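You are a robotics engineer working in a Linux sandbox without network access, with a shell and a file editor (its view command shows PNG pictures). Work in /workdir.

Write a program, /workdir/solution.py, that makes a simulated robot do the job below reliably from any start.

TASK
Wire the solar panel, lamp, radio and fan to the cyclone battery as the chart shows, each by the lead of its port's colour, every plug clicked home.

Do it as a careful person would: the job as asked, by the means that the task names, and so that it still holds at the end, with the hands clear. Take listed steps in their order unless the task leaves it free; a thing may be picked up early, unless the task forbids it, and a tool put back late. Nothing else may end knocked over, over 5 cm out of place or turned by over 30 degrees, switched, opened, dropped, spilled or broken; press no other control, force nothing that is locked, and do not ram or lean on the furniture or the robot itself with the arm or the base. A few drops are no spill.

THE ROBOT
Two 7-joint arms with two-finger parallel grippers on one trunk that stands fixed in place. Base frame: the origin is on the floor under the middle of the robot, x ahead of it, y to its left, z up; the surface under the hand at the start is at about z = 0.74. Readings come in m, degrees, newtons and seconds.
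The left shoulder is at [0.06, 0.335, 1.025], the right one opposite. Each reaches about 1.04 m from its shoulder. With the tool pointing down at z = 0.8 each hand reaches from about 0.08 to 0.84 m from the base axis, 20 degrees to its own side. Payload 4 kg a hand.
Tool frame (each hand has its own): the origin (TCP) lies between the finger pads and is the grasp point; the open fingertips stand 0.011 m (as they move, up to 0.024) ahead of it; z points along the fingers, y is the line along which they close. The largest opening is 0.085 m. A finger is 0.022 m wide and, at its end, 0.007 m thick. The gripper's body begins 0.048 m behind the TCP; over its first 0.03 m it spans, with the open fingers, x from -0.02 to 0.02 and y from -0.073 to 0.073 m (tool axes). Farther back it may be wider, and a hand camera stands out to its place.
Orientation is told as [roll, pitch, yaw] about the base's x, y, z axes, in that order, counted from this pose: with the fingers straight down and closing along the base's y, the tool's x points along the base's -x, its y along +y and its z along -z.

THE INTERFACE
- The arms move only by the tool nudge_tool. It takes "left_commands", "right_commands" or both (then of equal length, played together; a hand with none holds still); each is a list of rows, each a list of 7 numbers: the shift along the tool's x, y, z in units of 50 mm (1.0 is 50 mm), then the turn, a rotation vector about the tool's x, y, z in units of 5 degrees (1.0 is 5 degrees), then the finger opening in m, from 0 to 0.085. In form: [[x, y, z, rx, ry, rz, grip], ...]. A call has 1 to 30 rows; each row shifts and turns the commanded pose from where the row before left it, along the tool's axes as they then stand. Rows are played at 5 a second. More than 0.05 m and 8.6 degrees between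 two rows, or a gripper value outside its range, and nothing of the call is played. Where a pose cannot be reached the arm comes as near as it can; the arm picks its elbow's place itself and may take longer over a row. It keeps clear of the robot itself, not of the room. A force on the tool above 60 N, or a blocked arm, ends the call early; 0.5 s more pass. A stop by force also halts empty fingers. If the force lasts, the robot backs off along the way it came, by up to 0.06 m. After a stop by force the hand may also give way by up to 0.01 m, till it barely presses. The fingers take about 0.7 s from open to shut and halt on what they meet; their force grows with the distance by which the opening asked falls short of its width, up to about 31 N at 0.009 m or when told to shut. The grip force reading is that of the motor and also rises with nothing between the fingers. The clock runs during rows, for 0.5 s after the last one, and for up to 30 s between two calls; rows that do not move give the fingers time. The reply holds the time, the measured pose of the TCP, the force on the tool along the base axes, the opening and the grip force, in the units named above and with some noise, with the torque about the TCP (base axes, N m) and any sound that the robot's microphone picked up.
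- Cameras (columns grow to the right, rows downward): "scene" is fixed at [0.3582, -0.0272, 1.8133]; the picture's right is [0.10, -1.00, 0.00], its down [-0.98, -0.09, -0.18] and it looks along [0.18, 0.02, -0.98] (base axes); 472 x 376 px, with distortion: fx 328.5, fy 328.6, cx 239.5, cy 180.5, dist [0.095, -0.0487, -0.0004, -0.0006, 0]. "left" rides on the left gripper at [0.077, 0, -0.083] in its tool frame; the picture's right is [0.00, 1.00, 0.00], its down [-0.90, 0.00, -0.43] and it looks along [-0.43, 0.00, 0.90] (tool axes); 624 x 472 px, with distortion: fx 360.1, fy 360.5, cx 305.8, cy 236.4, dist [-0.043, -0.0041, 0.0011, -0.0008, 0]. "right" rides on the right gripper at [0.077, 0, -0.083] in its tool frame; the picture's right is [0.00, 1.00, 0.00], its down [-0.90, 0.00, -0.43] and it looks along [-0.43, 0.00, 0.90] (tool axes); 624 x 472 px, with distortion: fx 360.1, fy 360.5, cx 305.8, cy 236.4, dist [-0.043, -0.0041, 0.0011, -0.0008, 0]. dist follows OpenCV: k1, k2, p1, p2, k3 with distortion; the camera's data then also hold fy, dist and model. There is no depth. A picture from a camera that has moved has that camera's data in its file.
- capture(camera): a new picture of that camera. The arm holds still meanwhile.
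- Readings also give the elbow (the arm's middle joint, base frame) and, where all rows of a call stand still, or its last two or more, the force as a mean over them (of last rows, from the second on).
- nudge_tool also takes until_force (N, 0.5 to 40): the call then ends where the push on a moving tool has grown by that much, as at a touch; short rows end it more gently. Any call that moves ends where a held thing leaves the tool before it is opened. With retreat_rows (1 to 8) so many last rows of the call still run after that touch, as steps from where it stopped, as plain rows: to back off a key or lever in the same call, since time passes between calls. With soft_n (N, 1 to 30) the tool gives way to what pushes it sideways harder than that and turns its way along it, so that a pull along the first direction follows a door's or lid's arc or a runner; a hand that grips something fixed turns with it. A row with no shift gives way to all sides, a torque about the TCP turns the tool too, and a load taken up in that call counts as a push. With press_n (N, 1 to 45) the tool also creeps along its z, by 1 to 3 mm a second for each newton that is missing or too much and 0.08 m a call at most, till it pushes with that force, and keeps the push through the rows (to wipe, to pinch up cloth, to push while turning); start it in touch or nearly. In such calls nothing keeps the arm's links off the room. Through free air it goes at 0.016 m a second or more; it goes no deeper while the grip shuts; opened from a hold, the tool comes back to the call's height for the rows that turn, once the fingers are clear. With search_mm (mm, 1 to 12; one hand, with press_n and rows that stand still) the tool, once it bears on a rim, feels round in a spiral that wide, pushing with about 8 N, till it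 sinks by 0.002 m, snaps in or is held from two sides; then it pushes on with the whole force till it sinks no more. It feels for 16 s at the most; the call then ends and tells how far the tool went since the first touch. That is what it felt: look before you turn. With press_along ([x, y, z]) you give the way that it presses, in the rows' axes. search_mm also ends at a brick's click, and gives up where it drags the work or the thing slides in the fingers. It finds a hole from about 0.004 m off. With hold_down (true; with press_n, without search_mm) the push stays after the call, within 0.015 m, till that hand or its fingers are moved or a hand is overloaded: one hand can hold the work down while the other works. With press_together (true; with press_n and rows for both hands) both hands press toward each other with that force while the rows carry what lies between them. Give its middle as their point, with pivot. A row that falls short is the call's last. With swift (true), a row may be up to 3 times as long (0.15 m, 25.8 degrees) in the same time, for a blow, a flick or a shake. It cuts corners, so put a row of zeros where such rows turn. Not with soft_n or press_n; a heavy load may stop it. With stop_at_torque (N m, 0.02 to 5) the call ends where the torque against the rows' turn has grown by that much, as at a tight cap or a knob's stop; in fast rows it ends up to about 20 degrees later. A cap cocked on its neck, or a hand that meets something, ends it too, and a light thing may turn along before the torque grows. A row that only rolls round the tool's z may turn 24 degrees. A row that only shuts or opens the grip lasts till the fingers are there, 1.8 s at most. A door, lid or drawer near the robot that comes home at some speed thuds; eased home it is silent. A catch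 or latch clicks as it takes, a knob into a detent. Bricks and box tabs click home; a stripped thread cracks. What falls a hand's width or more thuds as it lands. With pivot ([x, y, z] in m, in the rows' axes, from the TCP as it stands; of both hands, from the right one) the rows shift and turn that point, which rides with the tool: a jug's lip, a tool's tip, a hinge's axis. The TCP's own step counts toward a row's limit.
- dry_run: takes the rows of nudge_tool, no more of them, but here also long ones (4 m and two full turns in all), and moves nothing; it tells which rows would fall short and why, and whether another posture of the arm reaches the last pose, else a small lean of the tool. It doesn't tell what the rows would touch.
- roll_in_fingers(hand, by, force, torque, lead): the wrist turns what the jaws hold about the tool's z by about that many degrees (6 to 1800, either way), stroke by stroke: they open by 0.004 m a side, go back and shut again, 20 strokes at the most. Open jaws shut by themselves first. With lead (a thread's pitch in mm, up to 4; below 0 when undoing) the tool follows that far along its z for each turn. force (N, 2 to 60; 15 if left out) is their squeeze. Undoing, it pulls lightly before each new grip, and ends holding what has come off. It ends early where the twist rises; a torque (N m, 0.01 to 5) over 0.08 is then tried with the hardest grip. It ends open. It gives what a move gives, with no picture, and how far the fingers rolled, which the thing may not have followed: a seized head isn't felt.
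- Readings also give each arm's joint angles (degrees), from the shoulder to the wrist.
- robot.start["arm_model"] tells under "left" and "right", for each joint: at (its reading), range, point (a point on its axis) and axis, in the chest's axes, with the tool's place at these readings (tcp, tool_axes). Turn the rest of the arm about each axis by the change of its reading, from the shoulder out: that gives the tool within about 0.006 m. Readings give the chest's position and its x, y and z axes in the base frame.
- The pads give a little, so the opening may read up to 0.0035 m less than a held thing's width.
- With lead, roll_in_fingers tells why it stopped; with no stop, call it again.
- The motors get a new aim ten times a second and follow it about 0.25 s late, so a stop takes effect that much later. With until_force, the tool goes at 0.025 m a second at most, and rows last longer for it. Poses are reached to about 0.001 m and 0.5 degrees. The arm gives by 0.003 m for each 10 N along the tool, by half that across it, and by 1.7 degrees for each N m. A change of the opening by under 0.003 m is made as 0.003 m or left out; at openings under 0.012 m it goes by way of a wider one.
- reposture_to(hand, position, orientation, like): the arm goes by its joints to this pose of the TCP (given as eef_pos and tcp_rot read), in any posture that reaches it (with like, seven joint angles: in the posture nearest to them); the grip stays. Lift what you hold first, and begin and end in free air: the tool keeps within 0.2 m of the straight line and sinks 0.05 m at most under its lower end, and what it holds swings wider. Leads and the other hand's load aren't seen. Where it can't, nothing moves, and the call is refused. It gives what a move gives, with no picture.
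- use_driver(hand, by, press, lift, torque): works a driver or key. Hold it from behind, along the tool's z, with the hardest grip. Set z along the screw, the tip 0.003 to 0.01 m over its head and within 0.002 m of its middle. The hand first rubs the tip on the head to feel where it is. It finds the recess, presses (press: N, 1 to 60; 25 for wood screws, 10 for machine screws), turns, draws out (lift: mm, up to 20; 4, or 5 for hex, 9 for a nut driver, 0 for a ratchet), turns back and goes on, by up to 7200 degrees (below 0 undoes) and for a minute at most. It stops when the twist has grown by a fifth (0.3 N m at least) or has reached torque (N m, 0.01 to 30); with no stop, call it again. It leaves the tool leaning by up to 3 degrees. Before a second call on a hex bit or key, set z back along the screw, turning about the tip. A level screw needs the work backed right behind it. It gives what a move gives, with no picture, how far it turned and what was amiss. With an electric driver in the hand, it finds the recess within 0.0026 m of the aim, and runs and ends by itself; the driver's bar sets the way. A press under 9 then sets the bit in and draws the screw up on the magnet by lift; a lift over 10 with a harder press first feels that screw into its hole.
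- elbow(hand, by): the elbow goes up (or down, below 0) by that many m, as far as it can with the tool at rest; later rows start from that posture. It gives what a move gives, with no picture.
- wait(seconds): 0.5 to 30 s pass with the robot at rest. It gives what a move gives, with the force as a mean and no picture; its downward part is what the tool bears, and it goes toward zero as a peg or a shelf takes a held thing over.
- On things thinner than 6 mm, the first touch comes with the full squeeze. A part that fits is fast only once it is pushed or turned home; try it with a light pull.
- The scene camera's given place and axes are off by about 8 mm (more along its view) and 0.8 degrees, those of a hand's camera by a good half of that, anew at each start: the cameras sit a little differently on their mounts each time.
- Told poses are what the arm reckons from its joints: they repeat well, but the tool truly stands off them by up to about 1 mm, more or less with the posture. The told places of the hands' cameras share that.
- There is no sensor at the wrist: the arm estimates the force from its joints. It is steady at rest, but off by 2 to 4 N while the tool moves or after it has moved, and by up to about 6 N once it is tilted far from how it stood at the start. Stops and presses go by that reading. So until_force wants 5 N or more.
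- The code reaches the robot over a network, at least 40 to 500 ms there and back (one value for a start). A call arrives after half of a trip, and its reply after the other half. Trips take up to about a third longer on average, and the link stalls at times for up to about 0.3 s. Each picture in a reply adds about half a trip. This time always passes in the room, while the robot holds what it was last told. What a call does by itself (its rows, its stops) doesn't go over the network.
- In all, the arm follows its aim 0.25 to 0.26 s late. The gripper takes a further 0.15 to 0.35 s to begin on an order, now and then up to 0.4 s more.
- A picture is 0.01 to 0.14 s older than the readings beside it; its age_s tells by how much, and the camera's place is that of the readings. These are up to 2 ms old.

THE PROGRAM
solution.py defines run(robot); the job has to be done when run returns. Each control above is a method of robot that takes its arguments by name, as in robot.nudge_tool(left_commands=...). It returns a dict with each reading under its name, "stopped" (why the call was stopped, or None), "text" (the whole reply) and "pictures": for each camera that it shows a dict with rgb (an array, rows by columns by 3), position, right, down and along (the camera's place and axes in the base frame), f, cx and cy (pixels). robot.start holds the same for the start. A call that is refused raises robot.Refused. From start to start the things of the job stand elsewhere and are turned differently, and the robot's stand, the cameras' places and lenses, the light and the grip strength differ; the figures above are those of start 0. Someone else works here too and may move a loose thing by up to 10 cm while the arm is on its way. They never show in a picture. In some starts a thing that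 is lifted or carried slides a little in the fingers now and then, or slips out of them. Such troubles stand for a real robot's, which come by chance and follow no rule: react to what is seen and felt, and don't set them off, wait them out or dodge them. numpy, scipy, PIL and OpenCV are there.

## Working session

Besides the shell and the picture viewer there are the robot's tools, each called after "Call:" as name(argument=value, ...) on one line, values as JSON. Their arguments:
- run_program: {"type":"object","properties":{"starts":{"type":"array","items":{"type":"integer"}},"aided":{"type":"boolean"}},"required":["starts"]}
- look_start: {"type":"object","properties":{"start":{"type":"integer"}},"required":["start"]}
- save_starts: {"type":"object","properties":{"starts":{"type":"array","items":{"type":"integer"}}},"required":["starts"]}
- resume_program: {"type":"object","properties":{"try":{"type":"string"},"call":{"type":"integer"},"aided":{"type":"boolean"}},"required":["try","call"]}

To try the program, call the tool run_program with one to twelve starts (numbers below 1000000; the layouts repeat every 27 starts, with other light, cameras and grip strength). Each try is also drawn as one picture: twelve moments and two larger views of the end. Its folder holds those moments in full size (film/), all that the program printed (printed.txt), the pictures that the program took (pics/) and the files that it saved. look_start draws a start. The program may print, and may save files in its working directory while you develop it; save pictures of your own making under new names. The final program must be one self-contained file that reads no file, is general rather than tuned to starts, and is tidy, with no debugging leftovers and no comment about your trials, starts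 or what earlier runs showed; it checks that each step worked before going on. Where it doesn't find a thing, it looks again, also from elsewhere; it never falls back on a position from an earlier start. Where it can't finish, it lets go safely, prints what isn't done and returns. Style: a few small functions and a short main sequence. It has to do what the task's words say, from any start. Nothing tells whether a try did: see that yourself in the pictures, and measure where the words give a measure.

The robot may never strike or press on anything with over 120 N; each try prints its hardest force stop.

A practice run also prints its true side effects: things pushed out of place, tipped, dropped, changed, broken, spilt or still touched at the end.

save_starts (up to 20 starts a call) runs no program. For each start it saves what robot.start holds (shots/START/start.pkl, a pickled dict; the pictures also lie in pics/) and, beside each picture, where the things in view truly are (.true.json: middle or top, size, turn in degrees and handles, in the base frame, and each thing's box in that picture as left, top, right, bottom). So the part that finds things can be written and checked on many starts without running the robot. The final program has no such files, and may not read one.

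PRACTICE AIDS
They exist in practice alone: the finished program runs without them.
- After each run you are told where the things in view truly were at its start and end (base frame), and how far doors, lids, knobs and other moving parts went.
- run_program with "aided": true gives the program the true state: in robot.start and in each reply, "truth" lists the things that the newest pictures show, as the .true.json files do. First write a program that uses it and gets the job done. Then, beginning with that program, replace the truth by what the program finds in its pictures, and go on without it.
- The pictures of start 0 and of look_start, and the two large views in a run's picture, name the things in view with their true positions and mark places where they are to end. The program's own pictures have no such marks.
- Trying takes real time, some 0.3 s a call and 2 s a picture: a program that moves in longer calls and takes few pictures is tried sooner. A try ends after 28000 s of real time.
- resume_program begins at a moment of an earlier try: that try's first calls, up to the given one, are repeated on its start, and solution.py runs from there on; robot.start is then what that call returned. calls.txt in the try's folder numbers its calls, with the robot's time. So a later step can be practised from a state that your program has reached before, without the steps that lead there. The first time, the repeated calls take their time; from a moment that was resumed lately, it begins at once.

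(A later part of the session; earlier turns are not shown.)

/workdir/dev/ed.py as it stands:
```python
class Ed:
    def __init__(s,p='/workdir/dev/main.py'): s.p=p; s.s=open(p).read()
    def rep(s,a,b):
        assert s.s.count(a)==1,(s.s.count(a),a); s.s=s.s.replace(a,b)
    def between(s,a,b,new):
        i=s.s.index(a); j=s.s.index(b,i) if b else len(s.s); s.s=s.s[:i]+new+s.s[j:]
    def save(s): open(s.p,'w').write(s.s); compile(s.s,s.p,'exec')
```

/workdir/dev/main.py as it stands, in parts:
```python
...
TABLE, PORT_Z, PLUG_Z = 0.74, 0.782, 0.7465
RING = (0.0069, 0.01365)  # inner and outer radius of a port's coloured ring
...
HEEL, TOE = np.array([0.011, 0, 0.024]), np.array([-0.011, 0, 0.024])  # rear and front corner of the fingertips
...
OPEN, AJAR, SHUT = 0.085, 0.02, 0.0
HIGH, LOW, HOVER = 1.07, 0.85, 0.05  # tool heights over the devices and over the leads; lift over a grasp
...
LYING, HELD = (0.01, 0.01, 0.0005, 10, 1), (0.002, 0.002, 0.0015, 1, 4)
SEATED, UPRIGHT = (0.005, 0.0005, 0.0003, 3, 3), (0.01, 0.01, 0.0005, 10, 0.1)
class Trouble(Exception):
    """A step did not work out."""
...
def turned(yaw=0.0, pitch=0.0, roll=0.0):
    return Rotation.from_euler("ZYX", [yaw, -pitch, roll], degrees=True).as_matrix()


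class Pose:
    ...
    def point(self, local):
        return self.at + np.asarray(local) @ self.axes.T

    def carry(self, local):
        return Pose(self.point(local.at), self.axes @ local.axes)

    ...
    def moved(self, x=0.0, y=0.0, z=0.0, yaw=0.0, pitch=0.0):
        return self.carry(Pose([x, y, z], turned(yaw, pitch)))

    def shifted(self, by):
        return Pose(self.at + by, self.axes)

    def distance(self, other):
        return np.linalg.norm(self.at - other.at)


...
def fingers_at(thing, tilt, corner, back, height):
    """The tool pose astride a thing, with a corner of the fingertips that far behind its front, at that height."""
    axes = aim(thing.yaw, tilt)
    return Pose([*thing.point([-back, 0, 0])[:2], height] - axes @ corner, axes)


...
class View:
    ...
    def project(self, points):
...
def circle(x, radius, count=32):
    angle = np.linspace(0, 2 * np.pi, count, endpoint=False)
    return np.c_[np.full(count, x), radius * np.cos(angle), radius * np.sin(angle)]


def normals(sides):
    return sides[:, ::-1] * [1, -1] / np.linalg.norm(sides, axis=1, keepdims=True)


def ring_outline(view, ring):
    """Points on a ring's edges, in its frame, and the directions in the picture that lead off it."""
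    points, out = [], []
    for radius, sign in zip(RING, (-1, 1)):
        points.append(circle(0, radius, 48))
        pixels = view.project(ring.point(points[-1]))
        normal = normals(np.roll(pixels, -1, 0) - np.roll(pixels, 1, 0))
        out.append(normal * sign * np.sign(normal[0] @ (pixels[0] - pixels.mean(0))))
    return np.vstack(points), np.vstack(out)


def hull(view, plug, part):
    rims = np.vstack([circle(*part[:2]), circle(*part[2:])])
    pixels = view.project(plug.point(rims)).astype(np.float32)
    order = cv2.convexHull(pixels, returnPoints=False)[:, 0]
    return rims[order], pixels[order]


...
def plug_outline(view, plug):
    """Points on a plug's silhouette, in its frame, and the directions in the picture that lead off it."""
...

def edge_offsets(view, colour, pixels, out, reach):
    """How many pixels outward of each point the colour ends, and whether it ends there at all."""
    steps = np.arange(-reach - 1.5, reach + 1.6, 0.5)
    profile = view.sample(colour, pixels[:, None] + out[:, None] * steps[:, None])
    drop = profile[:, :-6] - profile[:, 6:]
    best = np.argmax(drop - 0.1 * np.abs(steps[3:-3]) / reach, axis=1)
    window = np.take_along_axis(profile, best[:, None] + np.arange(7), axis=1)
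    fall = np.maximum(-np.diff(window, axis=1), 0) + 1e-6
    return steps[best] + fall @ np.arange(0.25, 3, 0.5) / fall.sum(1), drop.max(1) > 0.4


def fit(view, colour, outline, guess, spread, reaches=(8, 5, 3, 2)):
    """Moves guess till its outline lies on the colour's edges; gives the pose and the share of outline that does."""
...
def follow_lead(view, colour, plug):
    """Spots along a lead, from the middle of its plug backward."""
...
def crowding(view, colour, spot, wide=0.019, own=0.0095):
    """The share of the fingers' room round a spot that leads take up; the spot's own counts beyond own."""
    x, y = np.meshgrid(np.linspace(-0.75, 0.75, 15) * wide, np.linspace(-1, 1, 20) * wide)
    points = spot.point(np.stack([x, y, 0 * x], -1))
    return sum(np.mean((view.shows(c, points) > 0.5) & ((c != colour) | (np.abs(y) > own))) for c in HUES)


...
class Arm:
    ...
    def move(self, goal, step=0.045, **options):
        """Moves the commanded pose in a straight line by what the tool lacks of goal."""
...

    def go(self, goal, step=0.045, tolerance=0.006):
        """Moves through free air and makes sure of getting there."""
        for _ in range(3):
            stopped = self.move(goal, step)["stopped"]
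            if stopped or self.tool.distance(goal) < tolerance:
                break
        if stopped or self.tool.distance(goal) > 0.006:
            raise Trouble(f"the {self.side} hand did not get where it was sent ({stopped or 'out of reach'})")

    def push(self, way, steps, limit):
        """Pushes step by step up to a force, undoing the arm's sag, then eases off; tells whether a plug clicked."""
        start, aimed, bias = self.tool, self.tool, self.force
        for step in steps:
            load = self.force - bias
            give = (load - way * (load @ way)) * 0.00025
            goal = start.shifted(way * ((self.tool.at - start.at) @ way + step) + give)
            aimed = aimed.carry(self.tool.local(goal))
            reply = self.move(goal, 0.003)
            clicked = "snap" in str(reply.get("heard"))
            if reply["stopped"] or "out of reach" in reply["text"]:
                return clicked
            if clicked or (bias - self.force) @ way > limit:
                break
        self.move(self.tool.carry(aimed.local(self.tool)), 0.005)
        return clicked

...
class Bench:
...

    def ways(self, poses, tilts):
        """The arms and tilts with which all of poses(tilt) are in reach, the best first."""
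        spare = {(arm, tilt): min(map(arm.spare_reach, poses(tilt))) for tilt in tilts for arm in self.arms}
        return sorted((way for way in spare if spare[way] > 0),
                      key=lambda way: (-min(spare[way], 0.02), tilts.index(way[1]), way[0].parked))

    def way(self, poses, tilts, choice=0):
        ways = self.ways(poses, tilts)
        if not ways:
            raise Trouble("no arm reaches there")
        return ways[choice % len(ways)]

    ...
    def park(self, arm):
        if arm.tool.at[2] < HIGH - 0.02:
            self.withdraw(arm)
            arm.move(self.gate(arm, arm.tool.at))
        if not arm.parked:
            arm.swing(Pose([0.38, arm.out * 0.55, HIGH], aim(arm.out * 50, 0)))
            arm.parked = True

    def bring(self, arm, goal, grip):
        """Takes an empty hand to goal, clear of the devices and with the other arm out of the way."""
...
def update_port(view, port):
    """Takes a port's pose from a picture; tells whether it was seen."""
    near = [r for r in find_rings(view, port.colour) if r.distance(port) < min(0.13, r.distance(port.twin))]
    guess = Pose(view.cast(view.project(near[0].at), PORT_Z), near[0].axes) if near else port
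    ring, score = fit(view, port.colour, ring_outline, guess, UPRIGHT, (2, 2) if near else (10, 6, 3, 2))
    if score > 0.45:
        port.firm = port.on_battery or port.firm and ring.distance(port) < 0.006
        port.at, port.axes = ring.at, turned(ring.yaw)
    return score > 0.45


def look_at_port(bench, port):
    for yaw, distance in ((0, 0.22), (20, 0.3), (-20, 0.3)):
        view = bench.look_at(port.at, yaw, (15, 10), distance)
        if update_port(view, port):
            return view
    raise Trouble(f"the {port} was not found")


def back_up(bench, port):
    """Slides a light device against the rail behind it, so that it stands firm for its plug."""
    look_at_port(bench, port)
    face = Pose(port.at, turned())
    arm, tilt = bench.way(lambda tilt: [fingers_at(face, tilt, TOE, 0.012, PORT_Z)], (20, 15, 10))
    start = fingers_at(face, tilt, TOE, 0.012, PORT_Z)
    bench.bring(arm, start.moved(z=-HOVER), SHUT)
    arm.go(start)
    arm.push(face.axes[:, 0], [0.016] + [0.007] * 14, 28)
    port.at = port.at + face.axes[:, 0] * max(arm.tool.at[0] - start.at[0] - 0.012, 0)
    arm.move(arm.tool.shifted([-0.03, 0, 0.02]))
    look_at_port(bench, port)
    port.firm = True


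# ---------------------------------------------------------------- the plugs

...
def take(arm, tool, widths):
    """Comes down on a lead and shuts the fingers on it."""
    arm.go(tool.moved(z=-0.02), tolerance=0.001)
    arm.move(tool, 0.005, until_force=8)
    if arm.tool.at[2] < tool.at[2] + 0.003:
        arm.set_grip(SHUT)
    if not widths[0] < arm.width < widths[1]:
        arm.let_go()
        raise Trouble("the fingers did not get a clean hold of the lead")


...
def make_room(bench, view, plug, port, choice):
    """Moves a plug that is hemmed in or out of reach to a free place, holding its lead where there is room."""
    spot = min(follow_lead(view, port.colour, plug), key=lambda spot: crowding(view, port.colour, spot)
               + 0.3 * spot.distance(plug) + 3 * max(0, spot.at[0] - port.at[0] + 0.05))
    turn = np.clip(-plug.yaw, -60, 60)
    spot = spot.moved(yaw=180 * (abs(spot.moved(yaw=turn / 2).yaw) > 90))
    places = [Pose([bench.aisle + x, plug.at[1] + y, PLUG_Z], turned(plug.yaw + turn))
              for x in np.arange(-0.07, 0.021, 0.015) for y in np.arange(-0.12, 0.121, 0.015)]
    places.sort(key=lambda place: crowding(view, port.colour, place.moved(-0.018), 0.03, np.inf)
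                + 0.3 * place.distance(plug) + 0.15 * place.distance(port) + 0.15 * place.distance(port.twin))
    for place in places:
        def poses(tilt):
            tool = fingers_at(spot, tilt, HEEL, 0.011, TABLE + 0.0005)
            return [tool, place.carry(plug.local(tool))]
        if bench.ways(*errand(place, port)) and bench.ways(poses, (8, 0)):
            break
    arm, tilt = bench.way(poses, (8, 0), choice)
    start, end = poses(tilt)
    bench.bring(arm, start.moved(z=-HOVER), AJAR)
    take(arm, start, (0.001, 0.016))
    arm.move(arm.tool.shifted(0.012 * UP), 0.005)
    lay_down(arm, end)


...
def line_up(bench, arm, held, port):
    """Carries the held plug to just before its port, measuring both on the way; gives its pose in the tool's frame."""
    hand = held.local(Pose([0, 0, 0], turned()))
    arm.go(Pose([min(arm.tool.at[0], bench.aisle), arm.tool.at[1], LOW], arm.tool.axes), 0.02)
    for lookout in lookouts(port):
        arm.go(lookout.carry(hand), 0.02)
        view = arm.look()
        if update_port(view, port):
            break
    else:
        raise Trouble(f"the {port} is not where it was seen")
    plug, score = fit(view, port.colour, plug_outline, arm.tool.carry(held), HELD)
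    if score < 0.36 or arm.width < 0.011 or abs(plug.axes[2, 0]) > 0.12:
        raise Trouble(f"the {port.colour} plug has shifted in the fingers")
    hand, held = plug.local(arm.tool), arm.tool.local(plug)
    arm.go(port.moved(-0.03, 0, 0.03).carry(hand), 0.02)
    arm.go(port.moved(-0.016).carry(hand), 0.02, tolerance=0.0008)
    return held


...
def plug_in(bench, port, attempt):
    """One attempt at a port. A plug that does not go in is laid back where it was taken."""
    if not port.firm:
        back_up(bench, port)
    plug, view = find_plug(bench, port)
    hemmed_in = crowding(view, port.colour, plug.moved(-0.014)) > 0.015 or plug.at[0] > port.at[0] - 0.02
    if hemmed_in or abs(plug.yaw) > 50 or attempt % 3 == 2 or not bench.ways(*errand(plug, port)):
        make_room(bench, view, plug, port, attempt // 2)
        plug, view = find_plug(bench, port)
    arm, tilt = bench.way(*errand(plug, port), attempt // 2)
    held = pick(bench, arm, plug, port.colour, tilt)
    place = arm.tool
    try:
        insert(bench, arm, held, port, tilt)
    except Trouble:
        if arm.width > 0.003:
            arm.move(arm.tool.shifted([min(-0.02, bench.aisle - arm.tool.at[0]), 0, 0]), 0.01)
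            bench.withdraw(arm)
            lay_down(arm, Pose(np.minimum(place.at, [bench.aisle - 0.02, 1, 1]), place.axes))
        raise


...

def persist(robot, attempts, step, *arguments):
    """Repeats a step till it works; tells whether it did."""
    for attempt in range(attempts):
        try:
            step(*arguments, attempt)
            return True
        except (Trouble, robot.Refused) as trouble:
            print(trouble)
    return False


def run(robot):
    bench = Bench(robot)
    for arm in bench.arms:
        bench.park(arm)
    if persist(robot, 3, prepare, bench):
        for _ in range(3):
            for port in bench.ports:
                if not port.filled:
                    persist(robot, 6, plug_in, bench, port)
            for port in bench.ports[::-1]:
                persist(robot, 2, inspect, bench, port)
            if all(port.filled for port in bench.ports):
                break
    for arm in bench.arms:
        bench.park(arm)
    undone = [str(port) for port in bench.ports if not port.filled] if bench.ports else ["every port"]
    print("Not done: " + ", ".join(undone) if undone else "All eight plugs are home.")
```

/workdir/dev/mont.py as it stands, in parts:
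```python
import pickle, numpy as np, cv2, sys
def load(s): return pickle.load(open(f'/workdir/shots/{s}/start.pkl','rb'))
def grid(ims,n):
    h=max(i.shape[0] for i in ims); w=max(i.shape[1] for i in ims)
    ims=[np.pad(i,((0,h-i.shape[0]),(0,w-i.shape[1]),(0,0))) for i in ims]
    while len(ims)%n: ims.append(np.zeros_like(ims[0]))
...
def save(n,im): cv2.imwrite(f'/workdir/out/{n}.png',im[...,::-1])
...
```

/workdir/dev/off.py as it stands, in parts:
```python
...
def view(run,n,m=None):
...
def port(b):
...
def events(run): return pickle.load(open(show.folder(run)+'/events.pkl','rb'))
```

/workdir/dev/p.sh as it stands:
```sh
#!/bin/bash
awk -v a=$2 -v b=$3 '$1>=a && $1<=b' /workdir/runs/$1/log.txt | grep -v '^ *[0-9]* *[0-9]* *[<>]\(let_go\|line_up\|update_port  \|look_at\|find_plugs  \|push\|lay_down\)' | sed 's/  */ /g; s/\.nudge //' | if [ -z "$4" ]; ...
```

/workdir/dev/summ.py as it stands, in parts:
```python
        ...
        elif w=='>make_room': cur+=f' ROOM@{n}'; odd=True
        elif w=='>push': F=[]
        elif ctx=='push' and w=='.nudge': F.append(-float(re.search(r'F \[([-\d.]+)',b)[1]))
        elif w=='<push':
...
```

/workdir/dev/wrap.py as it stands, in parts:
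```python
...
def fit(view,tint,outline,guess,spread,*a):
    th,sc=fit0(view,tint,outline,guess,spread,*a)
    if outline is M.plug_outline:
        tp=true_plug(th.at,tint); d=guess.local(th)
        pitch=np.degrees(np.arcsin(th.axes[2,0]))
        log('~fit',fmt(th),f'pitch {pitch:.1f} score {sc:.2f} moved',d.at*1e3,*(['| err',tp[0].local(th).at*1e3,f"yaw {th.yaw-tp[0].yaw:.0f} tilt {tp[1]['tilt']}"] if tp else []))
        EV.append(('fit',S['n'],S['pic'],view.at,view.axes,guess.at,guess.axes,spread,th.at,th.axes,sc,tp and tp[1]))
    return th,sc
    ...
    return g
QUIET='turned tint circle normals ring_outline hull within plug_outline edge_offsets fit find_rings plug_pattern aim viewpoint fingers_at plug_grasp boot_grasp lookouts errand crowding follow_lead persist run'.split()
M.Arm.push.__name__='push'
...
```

```bash
cd /workdir/dev; cp main.py main_v2.py; cat > e2.py <<'EOF'
from ed import Ed
e=Ed()
e.between('def ring_outline','def hull','''def rim_outline(view, ring, radius=RING[1]):
    """Points on a ring's rim, in its frame, and the directions in the picture that lead off it."""
    points = circle(0, radius, 48)
    pixels = view.project(ring.point(points))
    out = normals(np.roll(pixels, -1, 0) - np.roll(pixels, 1, 0))
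    return points, out * np.sign(out[0] @ (pixels[0] - pixels.mean(0)))


def ring_outline(view, ring):
    """The same for both edges of an empty port's ring."""
    (inner, into_ring), (outer, out) = (rim_outline(view, ring, radius) for radius in RING)
    return np.vstack([inner, outer]), np.vstack([-into_ring, out])


''')
e.rep('''def edge_offsets(''','''def boot_outline(view, plug):
    """The part of that silhouette which stands clear of the fingers."""
    points, out = plug_outline(view, plug)
    return points[points[:, 0] < -0.025], out[points[:, 0] < -0.025]


def edge_offsets(''')
e.between('    def go(self','    def push(','''    def go(self, goal, step=0.045, tolerance=0.006, **options):
        """Moves through free air and makes sure of getting there."""
        unloaded = self.force
        for _ in range(3):
            stopped = self.move(goal, step, **options)["stopped"]
            if stopped or self.tool.distance(goal) < tolerance or np.linalg.norm(self.force - unloaded) > 10:
                break
        if stopped or self.tool.distance(goal) > 0.006:
            raise Trouble(f"the {self.side} hand did not get there: {stopped or 'out of reach or held back'}")

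''')
e.rep('''    def ways(self, poses, tilts):''','''    def overhung(self, spot):
        """Whether a plug in its port keeps the fingers from a spot on the table."""
        return any(port.filled and spot.distance(port.moved(-0.025, 0, PLUG_Z - PORT_Z)) < 0.045 for port in self.ports)

    def ways(self, poses, tilts):''')
e.rep('''    ring, score = fit(view, port.colour, ring_outline, guess, UPRIGHT, (2, 2) if near else (10, 6, 3, 2))
    if score > 0.45:''','''    outline, reaches = (ring_outline, (2, 2)) if near else (rim_outline, (10, 6, 3, 2))
    ring, score = fit(view, port.colour, outline, guess, UPRIGHT, reaches)
    if score > 0.55:''')
e.rep("    return score > 0.45\n","    return score > 0.55\n")
e.between('def back_up','# ---------------------------------------------------------------- the plugs','''def shove(bench, port, yaw):
    """Pushes on a port with shut fingers till its device stands."""
    face = Pose(port.at, turned())
    arm, tilt = bench.way(lambda tilt: [fingers_at(face, tilt, TOE, 0.012, PORT_Z)], (20, 15, 10))
    start = fingers_at(face, tilt, TOE, 0.012, PORT_Z)
    bench.bring(arm, start.moved(z=-HOVER), SHUT)
    arm.go(start, until_force=8)
    arm.push(turned(yaw)[:, 0], [0.016] + [0.006] * 14, 25)
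    port.at = port.at + [max(arm.tool.at[0] - start.at[0] - 0.012, 0), 0, 0]
    arm.move(arm.tool.shifted([-0.03, 0, 0.02]))
    look_at_port(bench, port)


def back_up(bench, port):
    """Slides a light device squarely against the rail behind it, so that it stands firm for its plug."""
    look_at_port(bench, port)
    shove(bench, port, 0)
    if abs(port.yaw) > 2:
        shove(bench, port, 20 * np.sign(port.yaw))
    port.firm = True


''')
e.rep("arm.go(tool.moved(z=-0.02), tolerance=0.001)","arm.go(tool.moved(z=-0.02), tolerance=0.001, until_force=8)")
e.rep('''    spot = min(follow_lead(view, port.colour, plug), key=lambda spot: crowding(view, port.colour, spot)
               + 0.3 * spot.distance(plug) + 3 * max(0, spot.at[0] - port.at[0] + 0.05))
''','''    spot = min(follow_lead(view, port.colour, plug), key=lambda spot: crowding(view, port.colour, spot)
               + 0.3 * spot.distance(plug) + 3 * max(0, spot.at[0] - port.at[0] + 0.05) + 0.2 * bench.overhung(spot))
''')
e.rep('''    plug, score = fit(view, port.colour, plug_outline, arm.tool.carry(held), HELD)
    if score < 0.36 or''','''    plug, score = fit(view, port.colour, boot_outline, arm.tool.carry(held), HELD)
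    if score < 0.65 or''')
e.rep('''    hemmed_in = crowding(view, port.colour, plug.moved(-0.014)) > 0.015 or plug.at[0] > port.at[0] - 0.02
''','''    middle = plug.moved(-0.014)
    hemmed_in = crowding(view, port.colour, middle) > 0.015 or bench.overhung(middle) or plug.at[0] > port.at[0] - 0.02
''')
e.rep('''def persist(''','''def stand_clear(bench, attempt):
    for arm in bench.arms:
        bench.park(arm)


def persist(''')
e.rep('''    for arm in bench.arms:
        bench.park(arm)
    if persist(''','''    persist(robot, 2, stand_clear, bench)
    if persist(''')
e.rep('''    for arm in bench.arms:
        bench.park(arm)
    undone''','''    persist(robot, 2, stand_clear, bench)
    undone''')
e.save()
w=Ed('/workdir/dev/wrap.py')
w.rep("if outline is M.plug_outline:","if outline in (M.plug_outline,M.boot_outline):")
w.rep("QUIET='turned","QUIET='rim_outline boot_outline turned")
w.save()
s=Ed('/workdir/dev/summ.py')
s.rep("elif w=='>push': F=[]","elif w=='>push': F=[]\n        elif w=='<shove' and 'TROUBLE' not in b: cur+=f\" y{b.split()[-1][:-1]}\"")
s.save()
EOF
python3 e2.py; cat quiet.txt; python3 - <<'EOF'
import json,glob
import numpy as np
# distance of each device from the rail, by layout
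for s in range(27):
    f=glob.glob(f'/workdir/shots/{s}/**/*scene*.true.json',recursive=True)
    if not f: continue
    T=json.load(open(f[0])); T=T if isinstance(T,list) else T.get('things',T)
    if s==0: print([t['name'] for t in T])
EOF
```

```text
['red lead', 'red plug', 'red plug', 'yellow lead', 'yellow plug', 'yellow plug', 'blue lead', 'blue plug', 'blue plug', 'green lead', 'green plug', 'green plug', 'storm lamp', 'cyclone battery', 'solar panel']
```

Call:
run_program(starts=[0,3,4,5,6,8], aided=true)

```text
start 0: the program ran to its end; ended at 828 s after 497 calls; force stops 0; side effects: none; picture: runs/019_start0/film.png
truly, at the start (base frame, m): red lead middle [0.389, 0.168, 0.743]; red plug middle [0.513, 0.021, 0.746], turned -88.0 degrees; red plug middle [0.488, 0.332, 0.746], turned -88.0 degrees; yellow lead middle [0.442, 0.159, 0.743]; yellow plug middle [0.503, 0.088, 0.746], turned -106.0 degrees; yellow plug middle [0.521, 0.197, 0.746], turned -106.0 degrees; blue lead middle [0.454, -0.162, 0.743]; blue plug middle [0.498, -0.074, 0.746], turned -64.0 degrees; blue plug middle [0.543, -0.191, 0.746], turned -64.0 degrees; green lead middle [0.35, -0.193, 0.73]; green plug middle [0.457, -0.03, 0.746], turned -86.0 degrees; green plug middle [0.463, -0.348, 0.746], turned -87.0 degrees; storm lamp middle [0.62, 0.165, 0.827], turned -80.0 degrees; cyclone battery middle [0.641, -0.004, 0.835], turned -91.0 degrees; solar panel middle [0.647, 0.34, 0.862], turned -89.0 degrees
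truly, at the end (base frame, m): red lead middle [0.472, 0.182, 0.751]; red plug middle [0.569, 0.022, 0.774], turned -92.0 degrees; red plug middle [0.591, 0.34, 0.782], turned -90.0 degrees; yellow lead middle [0.509, 0.118, 0.775]; yellow plug middle [0.576, 0.067, 0.782], turned -89.0 degrees; yellow plug middle [0.588, 0.169, 0.782], turned -85.0 degrees; blue lead middle [0.509, -0.132, 0.772]; blue plug middle [0.575, -0.074, 0.781], turned -92.0 degrees; blue plug middle [0.591, -0.186, 0.782], turned -91.0 degrees; green lead middle [0.475, -0.193, 0.756]; green plug middle [0.575, -0.027, 0.782], turned -91.0 degrees; green plug middle [0.591, -0.357, 0.782], turned -91.0 degrees; battery fan middle [0.656, -0.357, 0.838], turned -90.0 degrees; solar panel middle [0.656, 0.34, 0.862], turned -90.0 degrees
the plug did not stay in the red port of the battery
the plug did not stay in the red port of the battery
no loose red plug was found
the plug did not stay in the red port of the battery
no loose red plug was found
the left hand did not get there: stopped in row 1 (left hand): the force on the tool changed by as much as was asked; the commanded pose now lies on the row's line, as far along as the tool got
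the plug did not stay in the red port of the battery
the plug did not stay in the red port of the battery
All eight plugs are home.

start 3: the program ran to its end; ended at 790 s after 451 calls; force stops 0; side effects: none; picture: runs/019_start3/film.png
truly, at the start (base frame, m): red lead middle [0.302, 0.122, 0.734]; red plug middle [0.406, -0.038, 0.746], turned -95.0 degrees; red plug middle [0.419, 0.27, 0.746], turned -95.0 degrees; yellow lead middle [0.338, 0.063, 0.743]; yellow plug middle [0.414, 0.01, 0.746], turned -91.0 degrees; yellow plug middle [0.405, 0.119, 0.746], turned -91.0 degrees; blue lead middle [0.362, -0.182, 0.743]; blue plug middle [0.445, -0.129, 0.746], turned -94.0 degrees; blue plug middle [0.424, -0.252, 0.746], turned -94.0 degrees; green lead middle [0.331, -0.265, 0.742]; green plug middle [0.407, -0.084, 0.746], turned -76.0 degrees; green plug middle [0.474, -0.398, 0.746], turned -76.0 degrees; storm lamp middle [0.593, 0.133, 0.827], turned -79.0 degrees; cyclone battery middle [0.599, -0.045, 0.835], turned -86.0 degrees; solar panel middle [0.584, 0.285, 0.862], turned -98.0 degrees; storm radio middle [0.59, -0.248, 0.808], turned -88.0 degrees
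truly, at the end (base frame, m): red lead middle [0.423, 0.123, 0.755]; red plug middle [0.532, -0.026, 0.782], turned -86.0 degrees; red plug middle [0.533, 0.281, 0.781], turned -90.0 degrees; yellow lead middle [0.465, 0.081, 0.775]; yellow plug middle [0.529, 0.021, 0.782], turned -86.0 degrees; yellow plug middle [0.541, 0.139, 0.782], turned -90.0 degrees; blue lead middle [0.466, -0.184, 0.775]; blue plug middle [0.538, -0.119, 0.782], turned -86.0 degrees; blue plug middle [0.541, -0.247, 0.782], turned -90.0 degrees; green lead middle [0.425, -0.233, 0.755]; green plug middle [0.535, -0.073, 0.781], turned -87.0 degrees; green plug middle [0.539, -0.388, 0.781], turned -88.0 degrees; battery fan middle [0.604, -0.386, 0.838], turned -88.0 degrees; solar panel middle [0.598, 0.28, 0.862], turned -91.0 degrees
the red plug has shifted in the fingers
the red plug has shifted in the fingers
the red plug has shifted in the fingers
All eight plugs are home.

start 4: the program ran to its end; ended at 673 s after 395 calls; force stops 0; side effects: none; picture: runs/019_start4/film.png
truly, at the start (base frame, m): red lead middle [0.253, 0.108, 0.743]; red plug middle [0.374, -0.042, 0.746], turned -89.0 degrees; red plug middle [0.355, 0.27, 0.746], turned -89.0 degrees; yellow lead middle [0.283, 0.09, 0.743]; yellow plug middle [0.369, 0.052, 0.746], turned -80.0 degrees; yellow plug middle [0.338, 0.158, 0.746], turned -80.0 degrees; blue lead middle [0.277, -0.194, 0.743]; blue plug middle [0.353, -0.13, 0.746], turned -87.0 degrees; blue plug middle [0.348, -0.255, 0.746], turned -87.0 degrees; green lead middle [0.267, -0.274, 0.743]; green plug middle [0.345, -0.093, 0.746], turned -76.0 degrees; green plug middle [0.409, -0.408, 0.746], turned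 -76.0 degrees; storm lamp middle [0.505, 0.13, 0.827], turned -90.0 degrees; cyclone battery middle [0.48, -0.042, 0.835], turned -89.0 degrees; solar panel middle [0.475, 0.277, 0.862], turned -81.0 degrees; storm radio middle [0.488, -0.236, 0.808], turned -89.0 degrees
truly, at the end (base frame, m): red lead middle [0.317, 0.131, 0.756]; red plug middle [0.415, -0.02, 0.782], turned -88.0 degrees; red plug middle [0.44, 0.283, 0.782], turned -91.0 degrees; yellow lead middle [0.355, 0.083, 0.776]; yellow plug middle [0.413, 0.027, 0.782], turned -88.0 degrees; yellow plug middle [0.44, 0.131, 0.782], turned -91.0 degrees; blue lead middle [0.356, -0.179, 0.773]; blue plug middle [0.417, -0.114, 0.781], turned -89.0 degrees; blue plug middle [0.441, -0.235, 0.782], turned -89.0 degrees; green lead middle [0.314, -0.224, 0.755]; green plug middle [0.416, -0.067, 0.781], turned -89.0 degrees; green plug middle [0.441, -0.375, 0.781], turned -90.0 degrees; battery fan middle [0.506, -0.375, 0.838], turned -90.0 degrees; solar panel middle [0.506, 0.283, 0.862], turned -90.0 degrees; storm radio middle [0.506, -0.234, 0.808], turned -90.0 degrees
All eight plugs are home.

start 5: the program ran to its end; ended at 630 s after 377 calls; force stops 0; side effects: none; picture: runs/019_start5/film.png
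truly, at the start (base frame, m): red lead middle [0.424, 0.285, 0.743]; red plug middle [0.538, 0.138, 0.746], turned -84.0 degrees; red plug middle [0.532, 0.451, 0.746], turned -85.0 degrees; yellow lead middle [0.483, 0.22, 0.743]; yellow plug middle [0.578, 0.222, 0.746], turned -57.0 degrees; yellow plug middle [0.508, 0.298, 0.746], turned -62.0 degrees; blue lead middle [0.465, -0.014, 0.743]; blue plug middle [0.552, 0.034, 0.746], turned -98.0 degrees; blue plug middle [0.523, -0.088, 0.746], turned -98.0 degrees; green lead middle [0.397, -0.09, 0.743]; green plug middle [0.492, 0.082, 0.746], turned -82.0 degrees; green plug middle [0.526, -0.238, 0.746], turned -82.0 degrees; storm lamp middle [0.648, 0.285, 0.827], turned -92.0 degrees; storm radio middle [0.636, -0.079, 0.808], turned -92.0 degrees
truly, at the end (base frame, m): red lead middle [0.48, 0.277, 0.755]; red plug middle [0.59, 0.124, 0.781], turned -90.0 degrees; red plug middle [0.591, 0.434, 0.781], turned -91.0 degrees; yellow lead middle [0.518, 0.227, 0.776]; yellow plug middle [0.59, 0.171, 0.782], turned -90.0 degrees; yellow plug middle [0.591, 0.284, 0.782], turned -90.0 degrees; blue lead middle [0.516, -0.024, 0.774]; blue plug middle [0.59, 0.03, 0.782], turned -91.0 degrees; blue plug middle [0.591, -0.08, 0.782], turned -90.0 degrees; green lead middle [0.478, -0.082, 0.754]; green plug middle [0.59, 0.077, 0.782], turned -90.0 degrees; green plug middle [0.59, -0.241, 0.781], turned -89.0 degrees; solar panel middle [0.656, 0.434, 0.862], turned -90.0 degrees
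All eight plugs are home.

start 6: the program ran to its end; ended at 697 s after 407 calls; force stops 0; side effects: none; picture: runs/019_start6/film.png
truly, at the start (base frame, m): red lead middle [0.357, 0.193, 0.743]; red plug middle [0.445, 0.023, 0.746], turned -101.0 degrees; red plug middle [0.49, 0.331, 0.746], turned -101.0 degrees; yellow lead middle [0.365, 0.167, 0.743]; yellow plug middle [0.413, 0.087, 0.746], turned -116.0 degrees; yellow plug middle [0.449, 0.19, 0.746], turned -116.0 degrees; blue lead middle [0.372, -0.096, 0.743]; blue plug middle [0.467, -0.072, 0.746], turned -113.0 degrees; blue plug middle [0.408, -0.182, 0.746], turned -113.0 degrees; green lead middle [0.316, -0.163, 0.74]; green plug middle [0.446, -0.016, 0.746], turned -94.0 degrees; green plug middle [0.409, -0.334, 0.746], turned -94.0 degrees; storm lamp middle [0.603, 0.177, 0.827], turned -88.0 degrees; cyclone battery middle [0.586, 0.003, 0.835], turned -88.0 degrees; storm radio middle [0.595, -0.199, 0.808], turned -93.0 degrees; solar panel middle [0.592, 0.323, 0.862], turned -95.0 degrees
truly, at the end (base frame, m): red lead middle [0.419, 0.172, 0.756]; red plug middle [0.52, 0.025, 0.781], turned -87.0 degrees; red plug middle [0.541, 0.322, 0.782], turned -90.0 degrees; yellow lead middle [0.458, 0.13, 0.774]; yellow plug middle [0.518, 0.072, 0.782], turned -87.0 degrees; yellow plug middle [0.541, 0.178, 0.782], turned -90.0 degrees; blue lead middle [0.459, -0.137, 0.777]; blue plug middle [0.523, -0.069, 0.782], turned -88.0 degrees; blue plug middle [0.541, -0.2, 0.782], turned -90.0 degrees; green lead middle [0.423, -0.191, 0.756]; green plug middle [0.522, -0.022, 0.782], turned -88.0 degrees; green plug middle [0.541, -0.354,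 0.782], turned -91.0 degrees; battery fan middle [0.606, -0.354, 0.838], turned -90.0 degrees; solar panel middle [0.606, 0.322, 0.862], turned -90.0 degrees
the left hand did not get there: stopped in row 5 (left hand): the held thing left the tool; the commanded pose is now the measured one
the left hand did not get there: stopped in row 7 (left hand): the held thing left the tool; the commanded pose is now the measured one
All eight plugs are home.

start 8: the program ran to its end; ended at 826 s after 498 calls; force stops 0; side effects: none; picture: runs/019_start8/film.png
truly, at the start (base frame, m): red lead middle [0.286, 0.173, 0.743]; red plug middle [0.398, 0.017, 0.746], turned -92.0 degrees; red plug middle [0.397, 0.329, 0.746], turned -92.0 degrees; yellow lead middle [0.354, 0.125, 0.743]; yellow plug middle [0.429, 0.069, 0.746], turned -93.0 degrees; yellow plug middle [0.423, 0.179, 0.746], turned -93.0 degrees; blue lead middle [0.356, -0.162, 0.743]; blue plug middle [0.43, -0.096, 0.746], turned -85.0 degrees; blue plug middle [0.429, -0.221, 0.746], turned -85.0 degrees; green lead middle [0.305, -0.169, 0.743]; green plug middle [0.444, -0.03, 0.746], turned -98.0 degrees; green plug middle [0.387, -0.347, 0.746], turned -98.0 degrees; storm lamp middle [0.545, 0.168, 0.827], turned -102.0 degrees; cyclone battery middle [0.548, -0.008, 0.835], turned -92.0 degrees
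truly, at the end (base frame, m): red lead middle [0.379, 0.173, 0.755]; red plug middle [0.483, 0.017, 0.781], turned -91.0 degrees; red plug middle [0.49, 0.335, 0.781], turned -89.0 degrees; yellow lead middle [0.414, 0.112, 0.777]; yellow plug middle [0.485, 0.064, 0.782], turned -91.0 degrees; yellow plug middle [0.491, 0.158, 0.782], turned -90.0 degrees; blue lead middle [0.413, -0.141, 0.775]; blue plug middle [0.48, -0.077, 0.782], turned -91.0 degrees; blue plug middle [0.491, -0.204, 0.782], turned -89.0 degrees; green lead middle [0.374, -0.183, 0.755]; green plug middle [0.482, -0.03, 0.782], turned -92.0 degrees; green plug middle [0.491, -0.339, 0.782], turned -90.0 degrees; battery fan middle [0.556, -0.339, 0.838], turned -90.0 degrees; solar panel middle [0.556, 0.335, 0.862], turned -90.0 degrees
the left hand did not get there: stopped in row 5 (left hand): the held thing left the tool; the commanded pose is now the measured one
the left hand did not get there: stopped in row 5 (left hand): the held thing left the tool; the commanded pose is now the measured one
the plug did not click into the yellow port of the lamp
the plug did not stay in the yellow port of the lamp
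All eight plugs are home.
```

```bash
cd /workdir/dev; python3 summ.py 019; ./p.sh 019_start0 78 112
```

```text
== 019_start0 snaps p30 p12 p15 p23 p15 p22 p27 | gaps 0.6/.55 0.4/.63 1.3/.54 0.7/.53 0.6/.47 0.4/.62 5.5/.49 4.9/.44 0.6/.66
   88 redB cr0.0 L20 held[0.6 0.1 0.3]-0.8 s0.92 err[-0.3 0.1 0.2] y0 t90 i3:10 @109 the plug did not stay in the red port of the battery
   109 redB cr0.0 ROOM@115 L20 held[0.7 0. 0.3]-1.4 s0.88 err[0. 0.4 0.7] y1 t90 i4:11 @144 the plug did not stay in the red port of the battery
   144 redB @152 no loose red plug was found
   152 redB cr0.0 ROOM@154 L20 held[ 0.4 -0. 0.2]-0.7 s0.90 err[ 0.1 0.4 -0.1] y0 t90 i4:12 @189 the plug did not stay in the red port of the battery
   189 redB @197 no loose red plug was found
   197 redB cr0.0 ROOM@205 @208 the left hand did not get there: stopped in row 1 (left hand): the for
   472 PRESS AGAIN
   477 <inspect TROUBLE the plug did not stay in the red port of the battery
   485 PRESS AGAIN
   490 <inspect TROUBLE the plug did not stay in the red port of the battery
== 019_start3 snaps i10 p23 p18 p14 p16 p18 i8 p21 | gaps 1.2/.59 1.0/.66 0.6/.64 0.5/.57 0.4/.65 0.4/.67 0.6/.66 0.8/.67
   44 calibrate mount [-1.5  7.5 -2.1] [-0.04, 0.08, -0.5] z 782.9 n 27 p90 1.68
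   80 redB cr0.0 L20 held[-0.1 0.9 0.1]-0.2 s0.63 err[1.7 0.6 0.1] y0 t90 @98 the red plug has shifted in the fingers
   98 redB cr0.0 L20 held[-0.1 0.4 -0. ]0.1 s0.53 err[ 1.4 0.8 -0. ] y-0 t90 @115 the red plug has shifted in the fingers
   115 redB cr0.0 ROOM@118 L20 held[ 0. 0.8 -0. ]-0.0 s0.62 err[1.2 0. 0. ] y-0 t90 @148 the red plug has shifted in the fingers
     ! 202 push stopped in row 5 (right hand): the arm was blocked (hand on something outside); the commanded pose is now the
   234 yellowB cr0.09 ROOM@237 R20 held[-0.2 -0.5 -0.1]0.6 s0.96 err[-0.5 1.1 0.3] y1 t90 i4:10 p4:14* 
== 019_start4 snaps p14 p15 p15 p15 p27 p26 p19 p15 | gaps 1.3/.58 1.4/.66 1.5/.63 1.2/.66 1.3/.59 1.3/.69 1.0/.65 1.3/.63
     ! 64 push stopped in row 5 (right hand): the arm was blocked; the commanded pose is now the measured one
== 019_start5 snaps p15 p23 p21 p22 p18 p13 p19 p24 | gaps 0.5/.59 1.7/.67 0.8/.65 0.4/.64 0.8/.66 0.3/.64 1.0/.62 0.8/.62
   154 yellowB cr0.0 ROOM@157 L20 held[-0.2 0.6 0. ]0.7 s0.84 err[1.4 0.1 0.5] y-1 t90 i4:12 p5:22* 
== 019_start6 snaps p27 p29 p22 p16 p28 p21 p14 p26 | gaps 1.2/.54 1.6/.68 1.1/.64 0.8/.56 1.5/.58 1.2/.68 1.5/.62 1.0/.69
     ! 95 line_up stopped in row 5 (left hand): the held thing left the tool; the commanded pose is now the measured one
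   86 redB cr0.0 L20 @95 the left hand did not get there: stopped in row 5 (left hand): the hel
     ! 184 line_up stopped in row 7 (left hand): the held thing left the tool; the commanded pose is now the measured one
   164 yellowB cr0.02 ROOM@167 L20 @184 the left hand did not get there: stopped in row 7 (left hand): the hel
== 019_start8 snaps p28 p20 p16 p12 p17 p14 i12 p20 | gaps 0.5/.62 0.3/.64 0.5/.56 -0.0/.66 0.1/.58 -0.3/.63 1.0/.66 0.8/.68
     ! 148 line_up stopped in row 5 (left hand): the held thing left the tool; the commanded pose is now the measured one
   114 yellowD s5:31 y-11.6 s6:41 y-4.6 cr0.0 L20 @148 the left hand did not get there: stopped in row 5 (left hand): the hel
     ! 156 line_up stopped in row 5 (left hand): the held thing left the tool; the commanded pose is now the measured one
   148 yellowD cr0.0 L20 @156 the left hand did not get there: stopped in row 5 (left hand): the hel
   156 yellowD cr0.0 ROOM@158 L20 held[-0. -0.8 -0.1]0.5 s0.94 err[-0.2 -0.2 0.2] y0 t90 i5:12 p8:40 @208 the plug did not click into the yellow port of the lamp
   208 yellowD s5:32 y0.1 cr0.0 R20 held[ 0.1 -0.3 0. ]0.1 s0.94 err[-1.3 -1.4 0.5] y-0 t90 i4:11 @248 the plug did not stay in the yellow port of the lamp
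   248 yellowD cr0.0 ROOM@250 R15 held[ 0.2 -0.3 0.1]-0.2 s0.96 err[ 0. -0.7 -1.1] y-1 t89 i6:14 p5:16* 
   288 yellowB cr0.0 ROOM@291 R20 held[-0.2 -0.4 -0.2]0.3 s0.78 err[-0.8 -0.7 0.4] y-0 t90 i4:11 p4:12* 
 78 136 l [577. 340.4 801.6] [-0.4, -19.5, 0.0] F [-2.4, 0.4, 0.8] w 0.02 
 79 138 l [550.2 340.6 795.4] [-0.4, -19.6, 0.0] F [1.9, 0.8, 2.2] w 0.02 
 80 140 l [550.2 340.6 795.2] [-0.3, -20.0, 0.0] F [1.7, 0.9, 1.4] w 0.0077 
 81 142 l [550.3 340.5 794.4] [-0.3, -19.7, 0.0] F [-5.4, 1.1, 2.9] w 0.0077 
 82 143 l [550.6 340.6 793.2] [-0.3, -19.0, 0.0] F [-13.4, 1.8, 2.6] w 0.0077 
 83 144 l [550.8 340.7 792.4] [0.0, -19.3, -0.1] F [-21.1, 1.3, 0.6] w 0.0077 
 84 146 l [553. 340.9 793.6] [-0.5, -19.6, 0.1] F [-27.3, 0.4, -1.0] w 0.008 
 85 148 l [558.2 340.2 796.7] [-0.2, -20.1, 0.0] F [-29.6, 0.3, 1.4] w 0.0083 !! heard: snap
 86 149 l [558.2 340.1 796.7] [0.0, -20.3, -0.1] F [0.9, -1.0, 2.0] w 0.0083 
 86 149 <press_home True <redD [605.4 339.9 782. ] -0.2>
 87 151 l [557.5 340.1 796. ] [-0.1, -19.9, -0.1] F [-0.4, 0.5, -0.7] w 0.0203 
 88 153 l [540.2 340.3 843. ] [0.0, -19.9, -0.1] F [0.5, 0.5, 0.5] w 0.0203 
 88 153 <insert None <redD [605.4 339.9 782. ] -0.2>
 88 153 <plug_in None <redD [605.4 339.9 782. ] -0.2>
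 88 153 >plug_in <redB [590. 19.6 782. ] -0.5> 0
 88 153 >find_plug <redB [590. 19.6 782. ] -0.5>
 89 154 l [494.6 340.7 850.2] [-0.1, -19.9, -0.1] F [1.7, 0.1, 2.5] w 0.0203 
 90 157 l [486.2 38.7 945.1] [0.0, -0.1, 0.2] F [0.0, 0.3, 2.4] w 0.0851 
 91 157 .pic 091_left
 91 157 ~fit <[526.8 19.8 746.5] -1.9> pitch 0.0 score 0.99 moved [-0.3 -0.3 0. ] | err [-1.2 -0.7 0.5] yaw 0 tilt 90
 91 157 <find_plugs (<[526.8 19.8 746.5] -1.9>) <redB [590. 19.6 782. ] -0.5>
 91 157 <find_plug (<[526.8 19.8 746.5] -1.9> ) <redB [590. 19.6 782. ] -0.5>
 91 157 ~crowd 0.0
 91 157 >pick left <[526.8 19.8 746.5] -1.9> red 20
 92 160 l [488.1 21.6 815.2] [0.1, -19.8, -2.1] F [0.1, 0.0, 1.9] w 0.02 
 93 160 .pic 093_left
 93 160 ~fit <[526.8 20.4 746.5] -1.7> pitch -0.0 score 0.95 moved [-0. 0.6 0. ] | err [-1.2 -0.1 0.5] yaw 0 tilt 90
 93 160 >take left <[504.4 21. 767.8] -1.7> (0.0110 0.0148)
 94 162 l [496.9 21.8 786.2] [0.1, -20.3, -2.0] F [-2.3, 0.4, 2.0] w 0.02 {'until_force': 8} 
 95 164 l [504.8 20.9 767.5] [0.1, -19.7, -1.5] F [-1.4, 0.1, 1.7] w 0.02 {'until_force': 8} 
 96 166 l [504.8 20.8 767.7] [0.0, -19.7, -1.5] F [-1.2, 0.0, 1.9] w 0.0128 
 96 166 <take None
 96 166 <pick <[-13.5 0. 27.3] 0.0>
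 96 166 >insert left <[-13.5 0. 27.3] 0.0> <redB [590. 19.6 782. ] -0.5> 20
 97 168 l [493.5 20.6 850.1] [0.0, -19.7, -1.5] F [-1.1, 0.1, 1.9] w 0.0128 
 98 170 l [529. 70.1 868. ] [-0.3, -19.9, -0.5] F [-1.3, 0.4, 0.5] w 0.0128 
 99 170 .pic 099_left
 99 170 <update_port True <redB [589.6 19.5 782. ] -1.1>
 99 170 ~fit <[551.7 69.9 847.2] -0.5> pitch -0.8 score 0.92 moved [0.6 0.1 0.3] | err [-0.3 0.1 0.2] yaw 0 tilt 90
100 172 l [536.4 20.7 832.4] [0.3, -20.7, -1.1] F [-0.7, 2.2, -1.2] w 0.0128 
101 174 l [551.3 19.7 802.7] [-0.2, -20.7, -1.3] F [0.7, 1.2, 3.2] w 0.0128 
102 175 l [550.3 20.9 803. ] [-0.2, -20.7, -1.2] F [0.8, 1.2, 1.8] w 0.0128 
103 176 l [551.4 19.8 801.6] [0.4, -20.6, -1.4] F [0.2, 0.8, 0.6] w 0.0128 
104 178 l [558.8 20.3 801.8] [0.5, -20.4, -1.3] F [-5.9, 3.6, 2.4] w 0.0128 
105 180 l [559.9 20.5 800.8] [0.2, -20.4, -1.2] F [-9.5, 2.8, 1.7] w 0.0128 
106 181 l [558.9 20.5 801. ] [0.2, -20.6, -1.2] F [-0.9, 1.8, 0.9] w 0.0128 
106 181 >press_home left <[581.8 20.2 780.4] -1.1> <redB [589.6 19.5 782. ] -1.1> 20
107 183 l [558.9 20.5 801.1] [0.2, -20.6, -1.2] F [-1.3, 1.5, 1.1] w 0.02 
108 185 l [532.2 20.9 794.3] [0.2, -20.1, -1.2] F [1.2, 1.6, 1.8] w 0.02 
109 187 l [532.2 21.4 794.4] [-0.2, -20.1, -1.1] F [0.3, 1.2, 0.4] w 0.0 
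109 187 <press_home TROUBLE the plug did not stay in the red port of the battery
109 187 <insert TROUBLE the plug did not stay in the red port of the battery
109 187 <plug_in TROUBLE the plug did not stay in the red port of the battery
109 187 >plug_in <redB [589.6 19.5 782. ] -1.1> 1
109 187 >find_plug <redB [589.6 19.5 782. ] -1.1>
110 189 l [486.2 39.3 946.3] [0.2, 0.0, 0.1] F [-1.4, -0.4, 0.5] w 0.0851 
111 189 .pic 111_left
111 189 ~fit <[595.4 19.4 746.5] -1.8> pitch 0.0 score 0.48 moved [-2.3 -0.7 0. ] | err [ 19.3 -1.2 -13.1] yaw 1 tilt 113
111 189 <find_plugs () <redB [589.6 19.5 782. ] -1.1>
112 191 l [447.2 138.4 945.6] [0.0, 0.2, 15.2] F [0.0, 0.5, 1.2] w 0.0851 
```

```bash
cd /workdir/dev; python3 - <<'EOF'
from off import *
for e in events('019_start0'):
    if e[0]=='call' and (76<=e[1]<=80 or 103<=e[1]<=111 or 138<=e[1]<=145):
        r=e[3]; ps=[(t['centre'],t['yaw'],t['tilt']) for t in r.get('truth',[]) if t['name']=='red plug']
        print(e[1],e[2][:5],r.get('left_eef_pos'),r.get('left_width'),ps)
EOF
python3 show.py 019_start0 99 111 471 484
```

```text
76 nudge [0.5771, 0.3404, 0.8017] 0.0128 [([0.513, 0.021, 0.746], -91.0, 90), ([0.585, 0.34, 0.78], -90.0, 94)]
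77 nudge [0.577, 0.3404, 0.8015] 0.0128 [([0.513, 0.021, 0.746], -91.0, 90), ([0.585, 0.34, 0.78], -90.0, 94)]
78 nudge [0.577, 0.3404, 0.8016] 0.02 [([0.513, 0.021, 0.746], -91.0, 90), ([0.585, 0.34, 0.78], -90.0, 94)]
79 nudge [0.5502, 0.3406, 0.7954] 0.02 [([0.513, 0.021, 0.746], -91.0, 90), ([0.585, 0.34, 0.78], -90.0, 94)]
80 nudge [0.5502, 0.3406, 0.7952] 0.0077 [([0.513, 0.021, 0.746], -91.0, 90), ([0.585, 0.34, 0.78], -90.0, 94)]
103 nudge [0.5514, 0.0198, 0.8016] 0.0128 [([0.56, 0.02, 0.78], -92.0, 91)]
104 nudge [0.5588, 0.0203, 0.8018] 0.0128 [([0.567, 0.02, 0.78], -91.0, 94)]
105 nudge [0.5599, 0.0205, 0.8008] 0.0128 [([0.568, 0.02, 0.78], -91.0, 96)]
106 nudge [0.5589, 0.0205, 0.801] 0.0128 [([0.568, 0.02, 0.78], -91.0, 96)]
107 nudge [0.5589, 0.0205, 0.8011] 0.02 [([0.569, 0.022, 0.772], -93.0, 113)]
108 nudge [0.5322, 0.0209, 0.7943] 0.02 [([0.569, 0.022, 0.772], -93.0, 113)]
109 nudge [0.5322, 0.0214, 0.7944] 0.0 [([0.569, 0.022, 0.772], -93.0, 113)]
110 nudge [0.4862, 0.0393, 0.9463] 0.0851 [([0.569, 0.022, 0.772], -93.0, 113)]
111 captu None None [([0.569, 0.022, 0.772], -93.0, 113), ([0.591, 0.34, 0.782], -90.0, 90)]
138 nudge [0.5579, 0.0204, 0.8021] 0.0128 [([0.567, 0.021, 0.781], -91.0, 92)]
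139 nudge [0.559, 0.0206, 0.8023] 0.0128 [([0.568, 0.021, 0.781], -91.0, 92)]
140 nudge [0.5595, 0.0207, 0.8021] 0.0128 [([0.569, 0.021, 0.781], -91.0, 92)]
141 nudge [0.5595, 0.0207, 0.802] 0.0128 [([0.569, 0.021, 0.781], -91.0, 92)]
142 nudge [0.5595, 0.0207, 0.802] 0.0195 [([0.569, 0.021, 0.775], -91.0, 106)]
143 nudge [0.534, 0.0206, 0.7956] 0.0195 [([0.569, 0.021, 0.775], -91.0, 106)]
144 nudge [0.534, 0.0206, 0.7955] 0.0 [([0.569, 0.021, 0.775], -91.0, 106)]
145 nudge [0.4866, 0.0396, 0.9467] 0.0848 [([0.569, 0.021, 0.775], -91.0, 106)]
```

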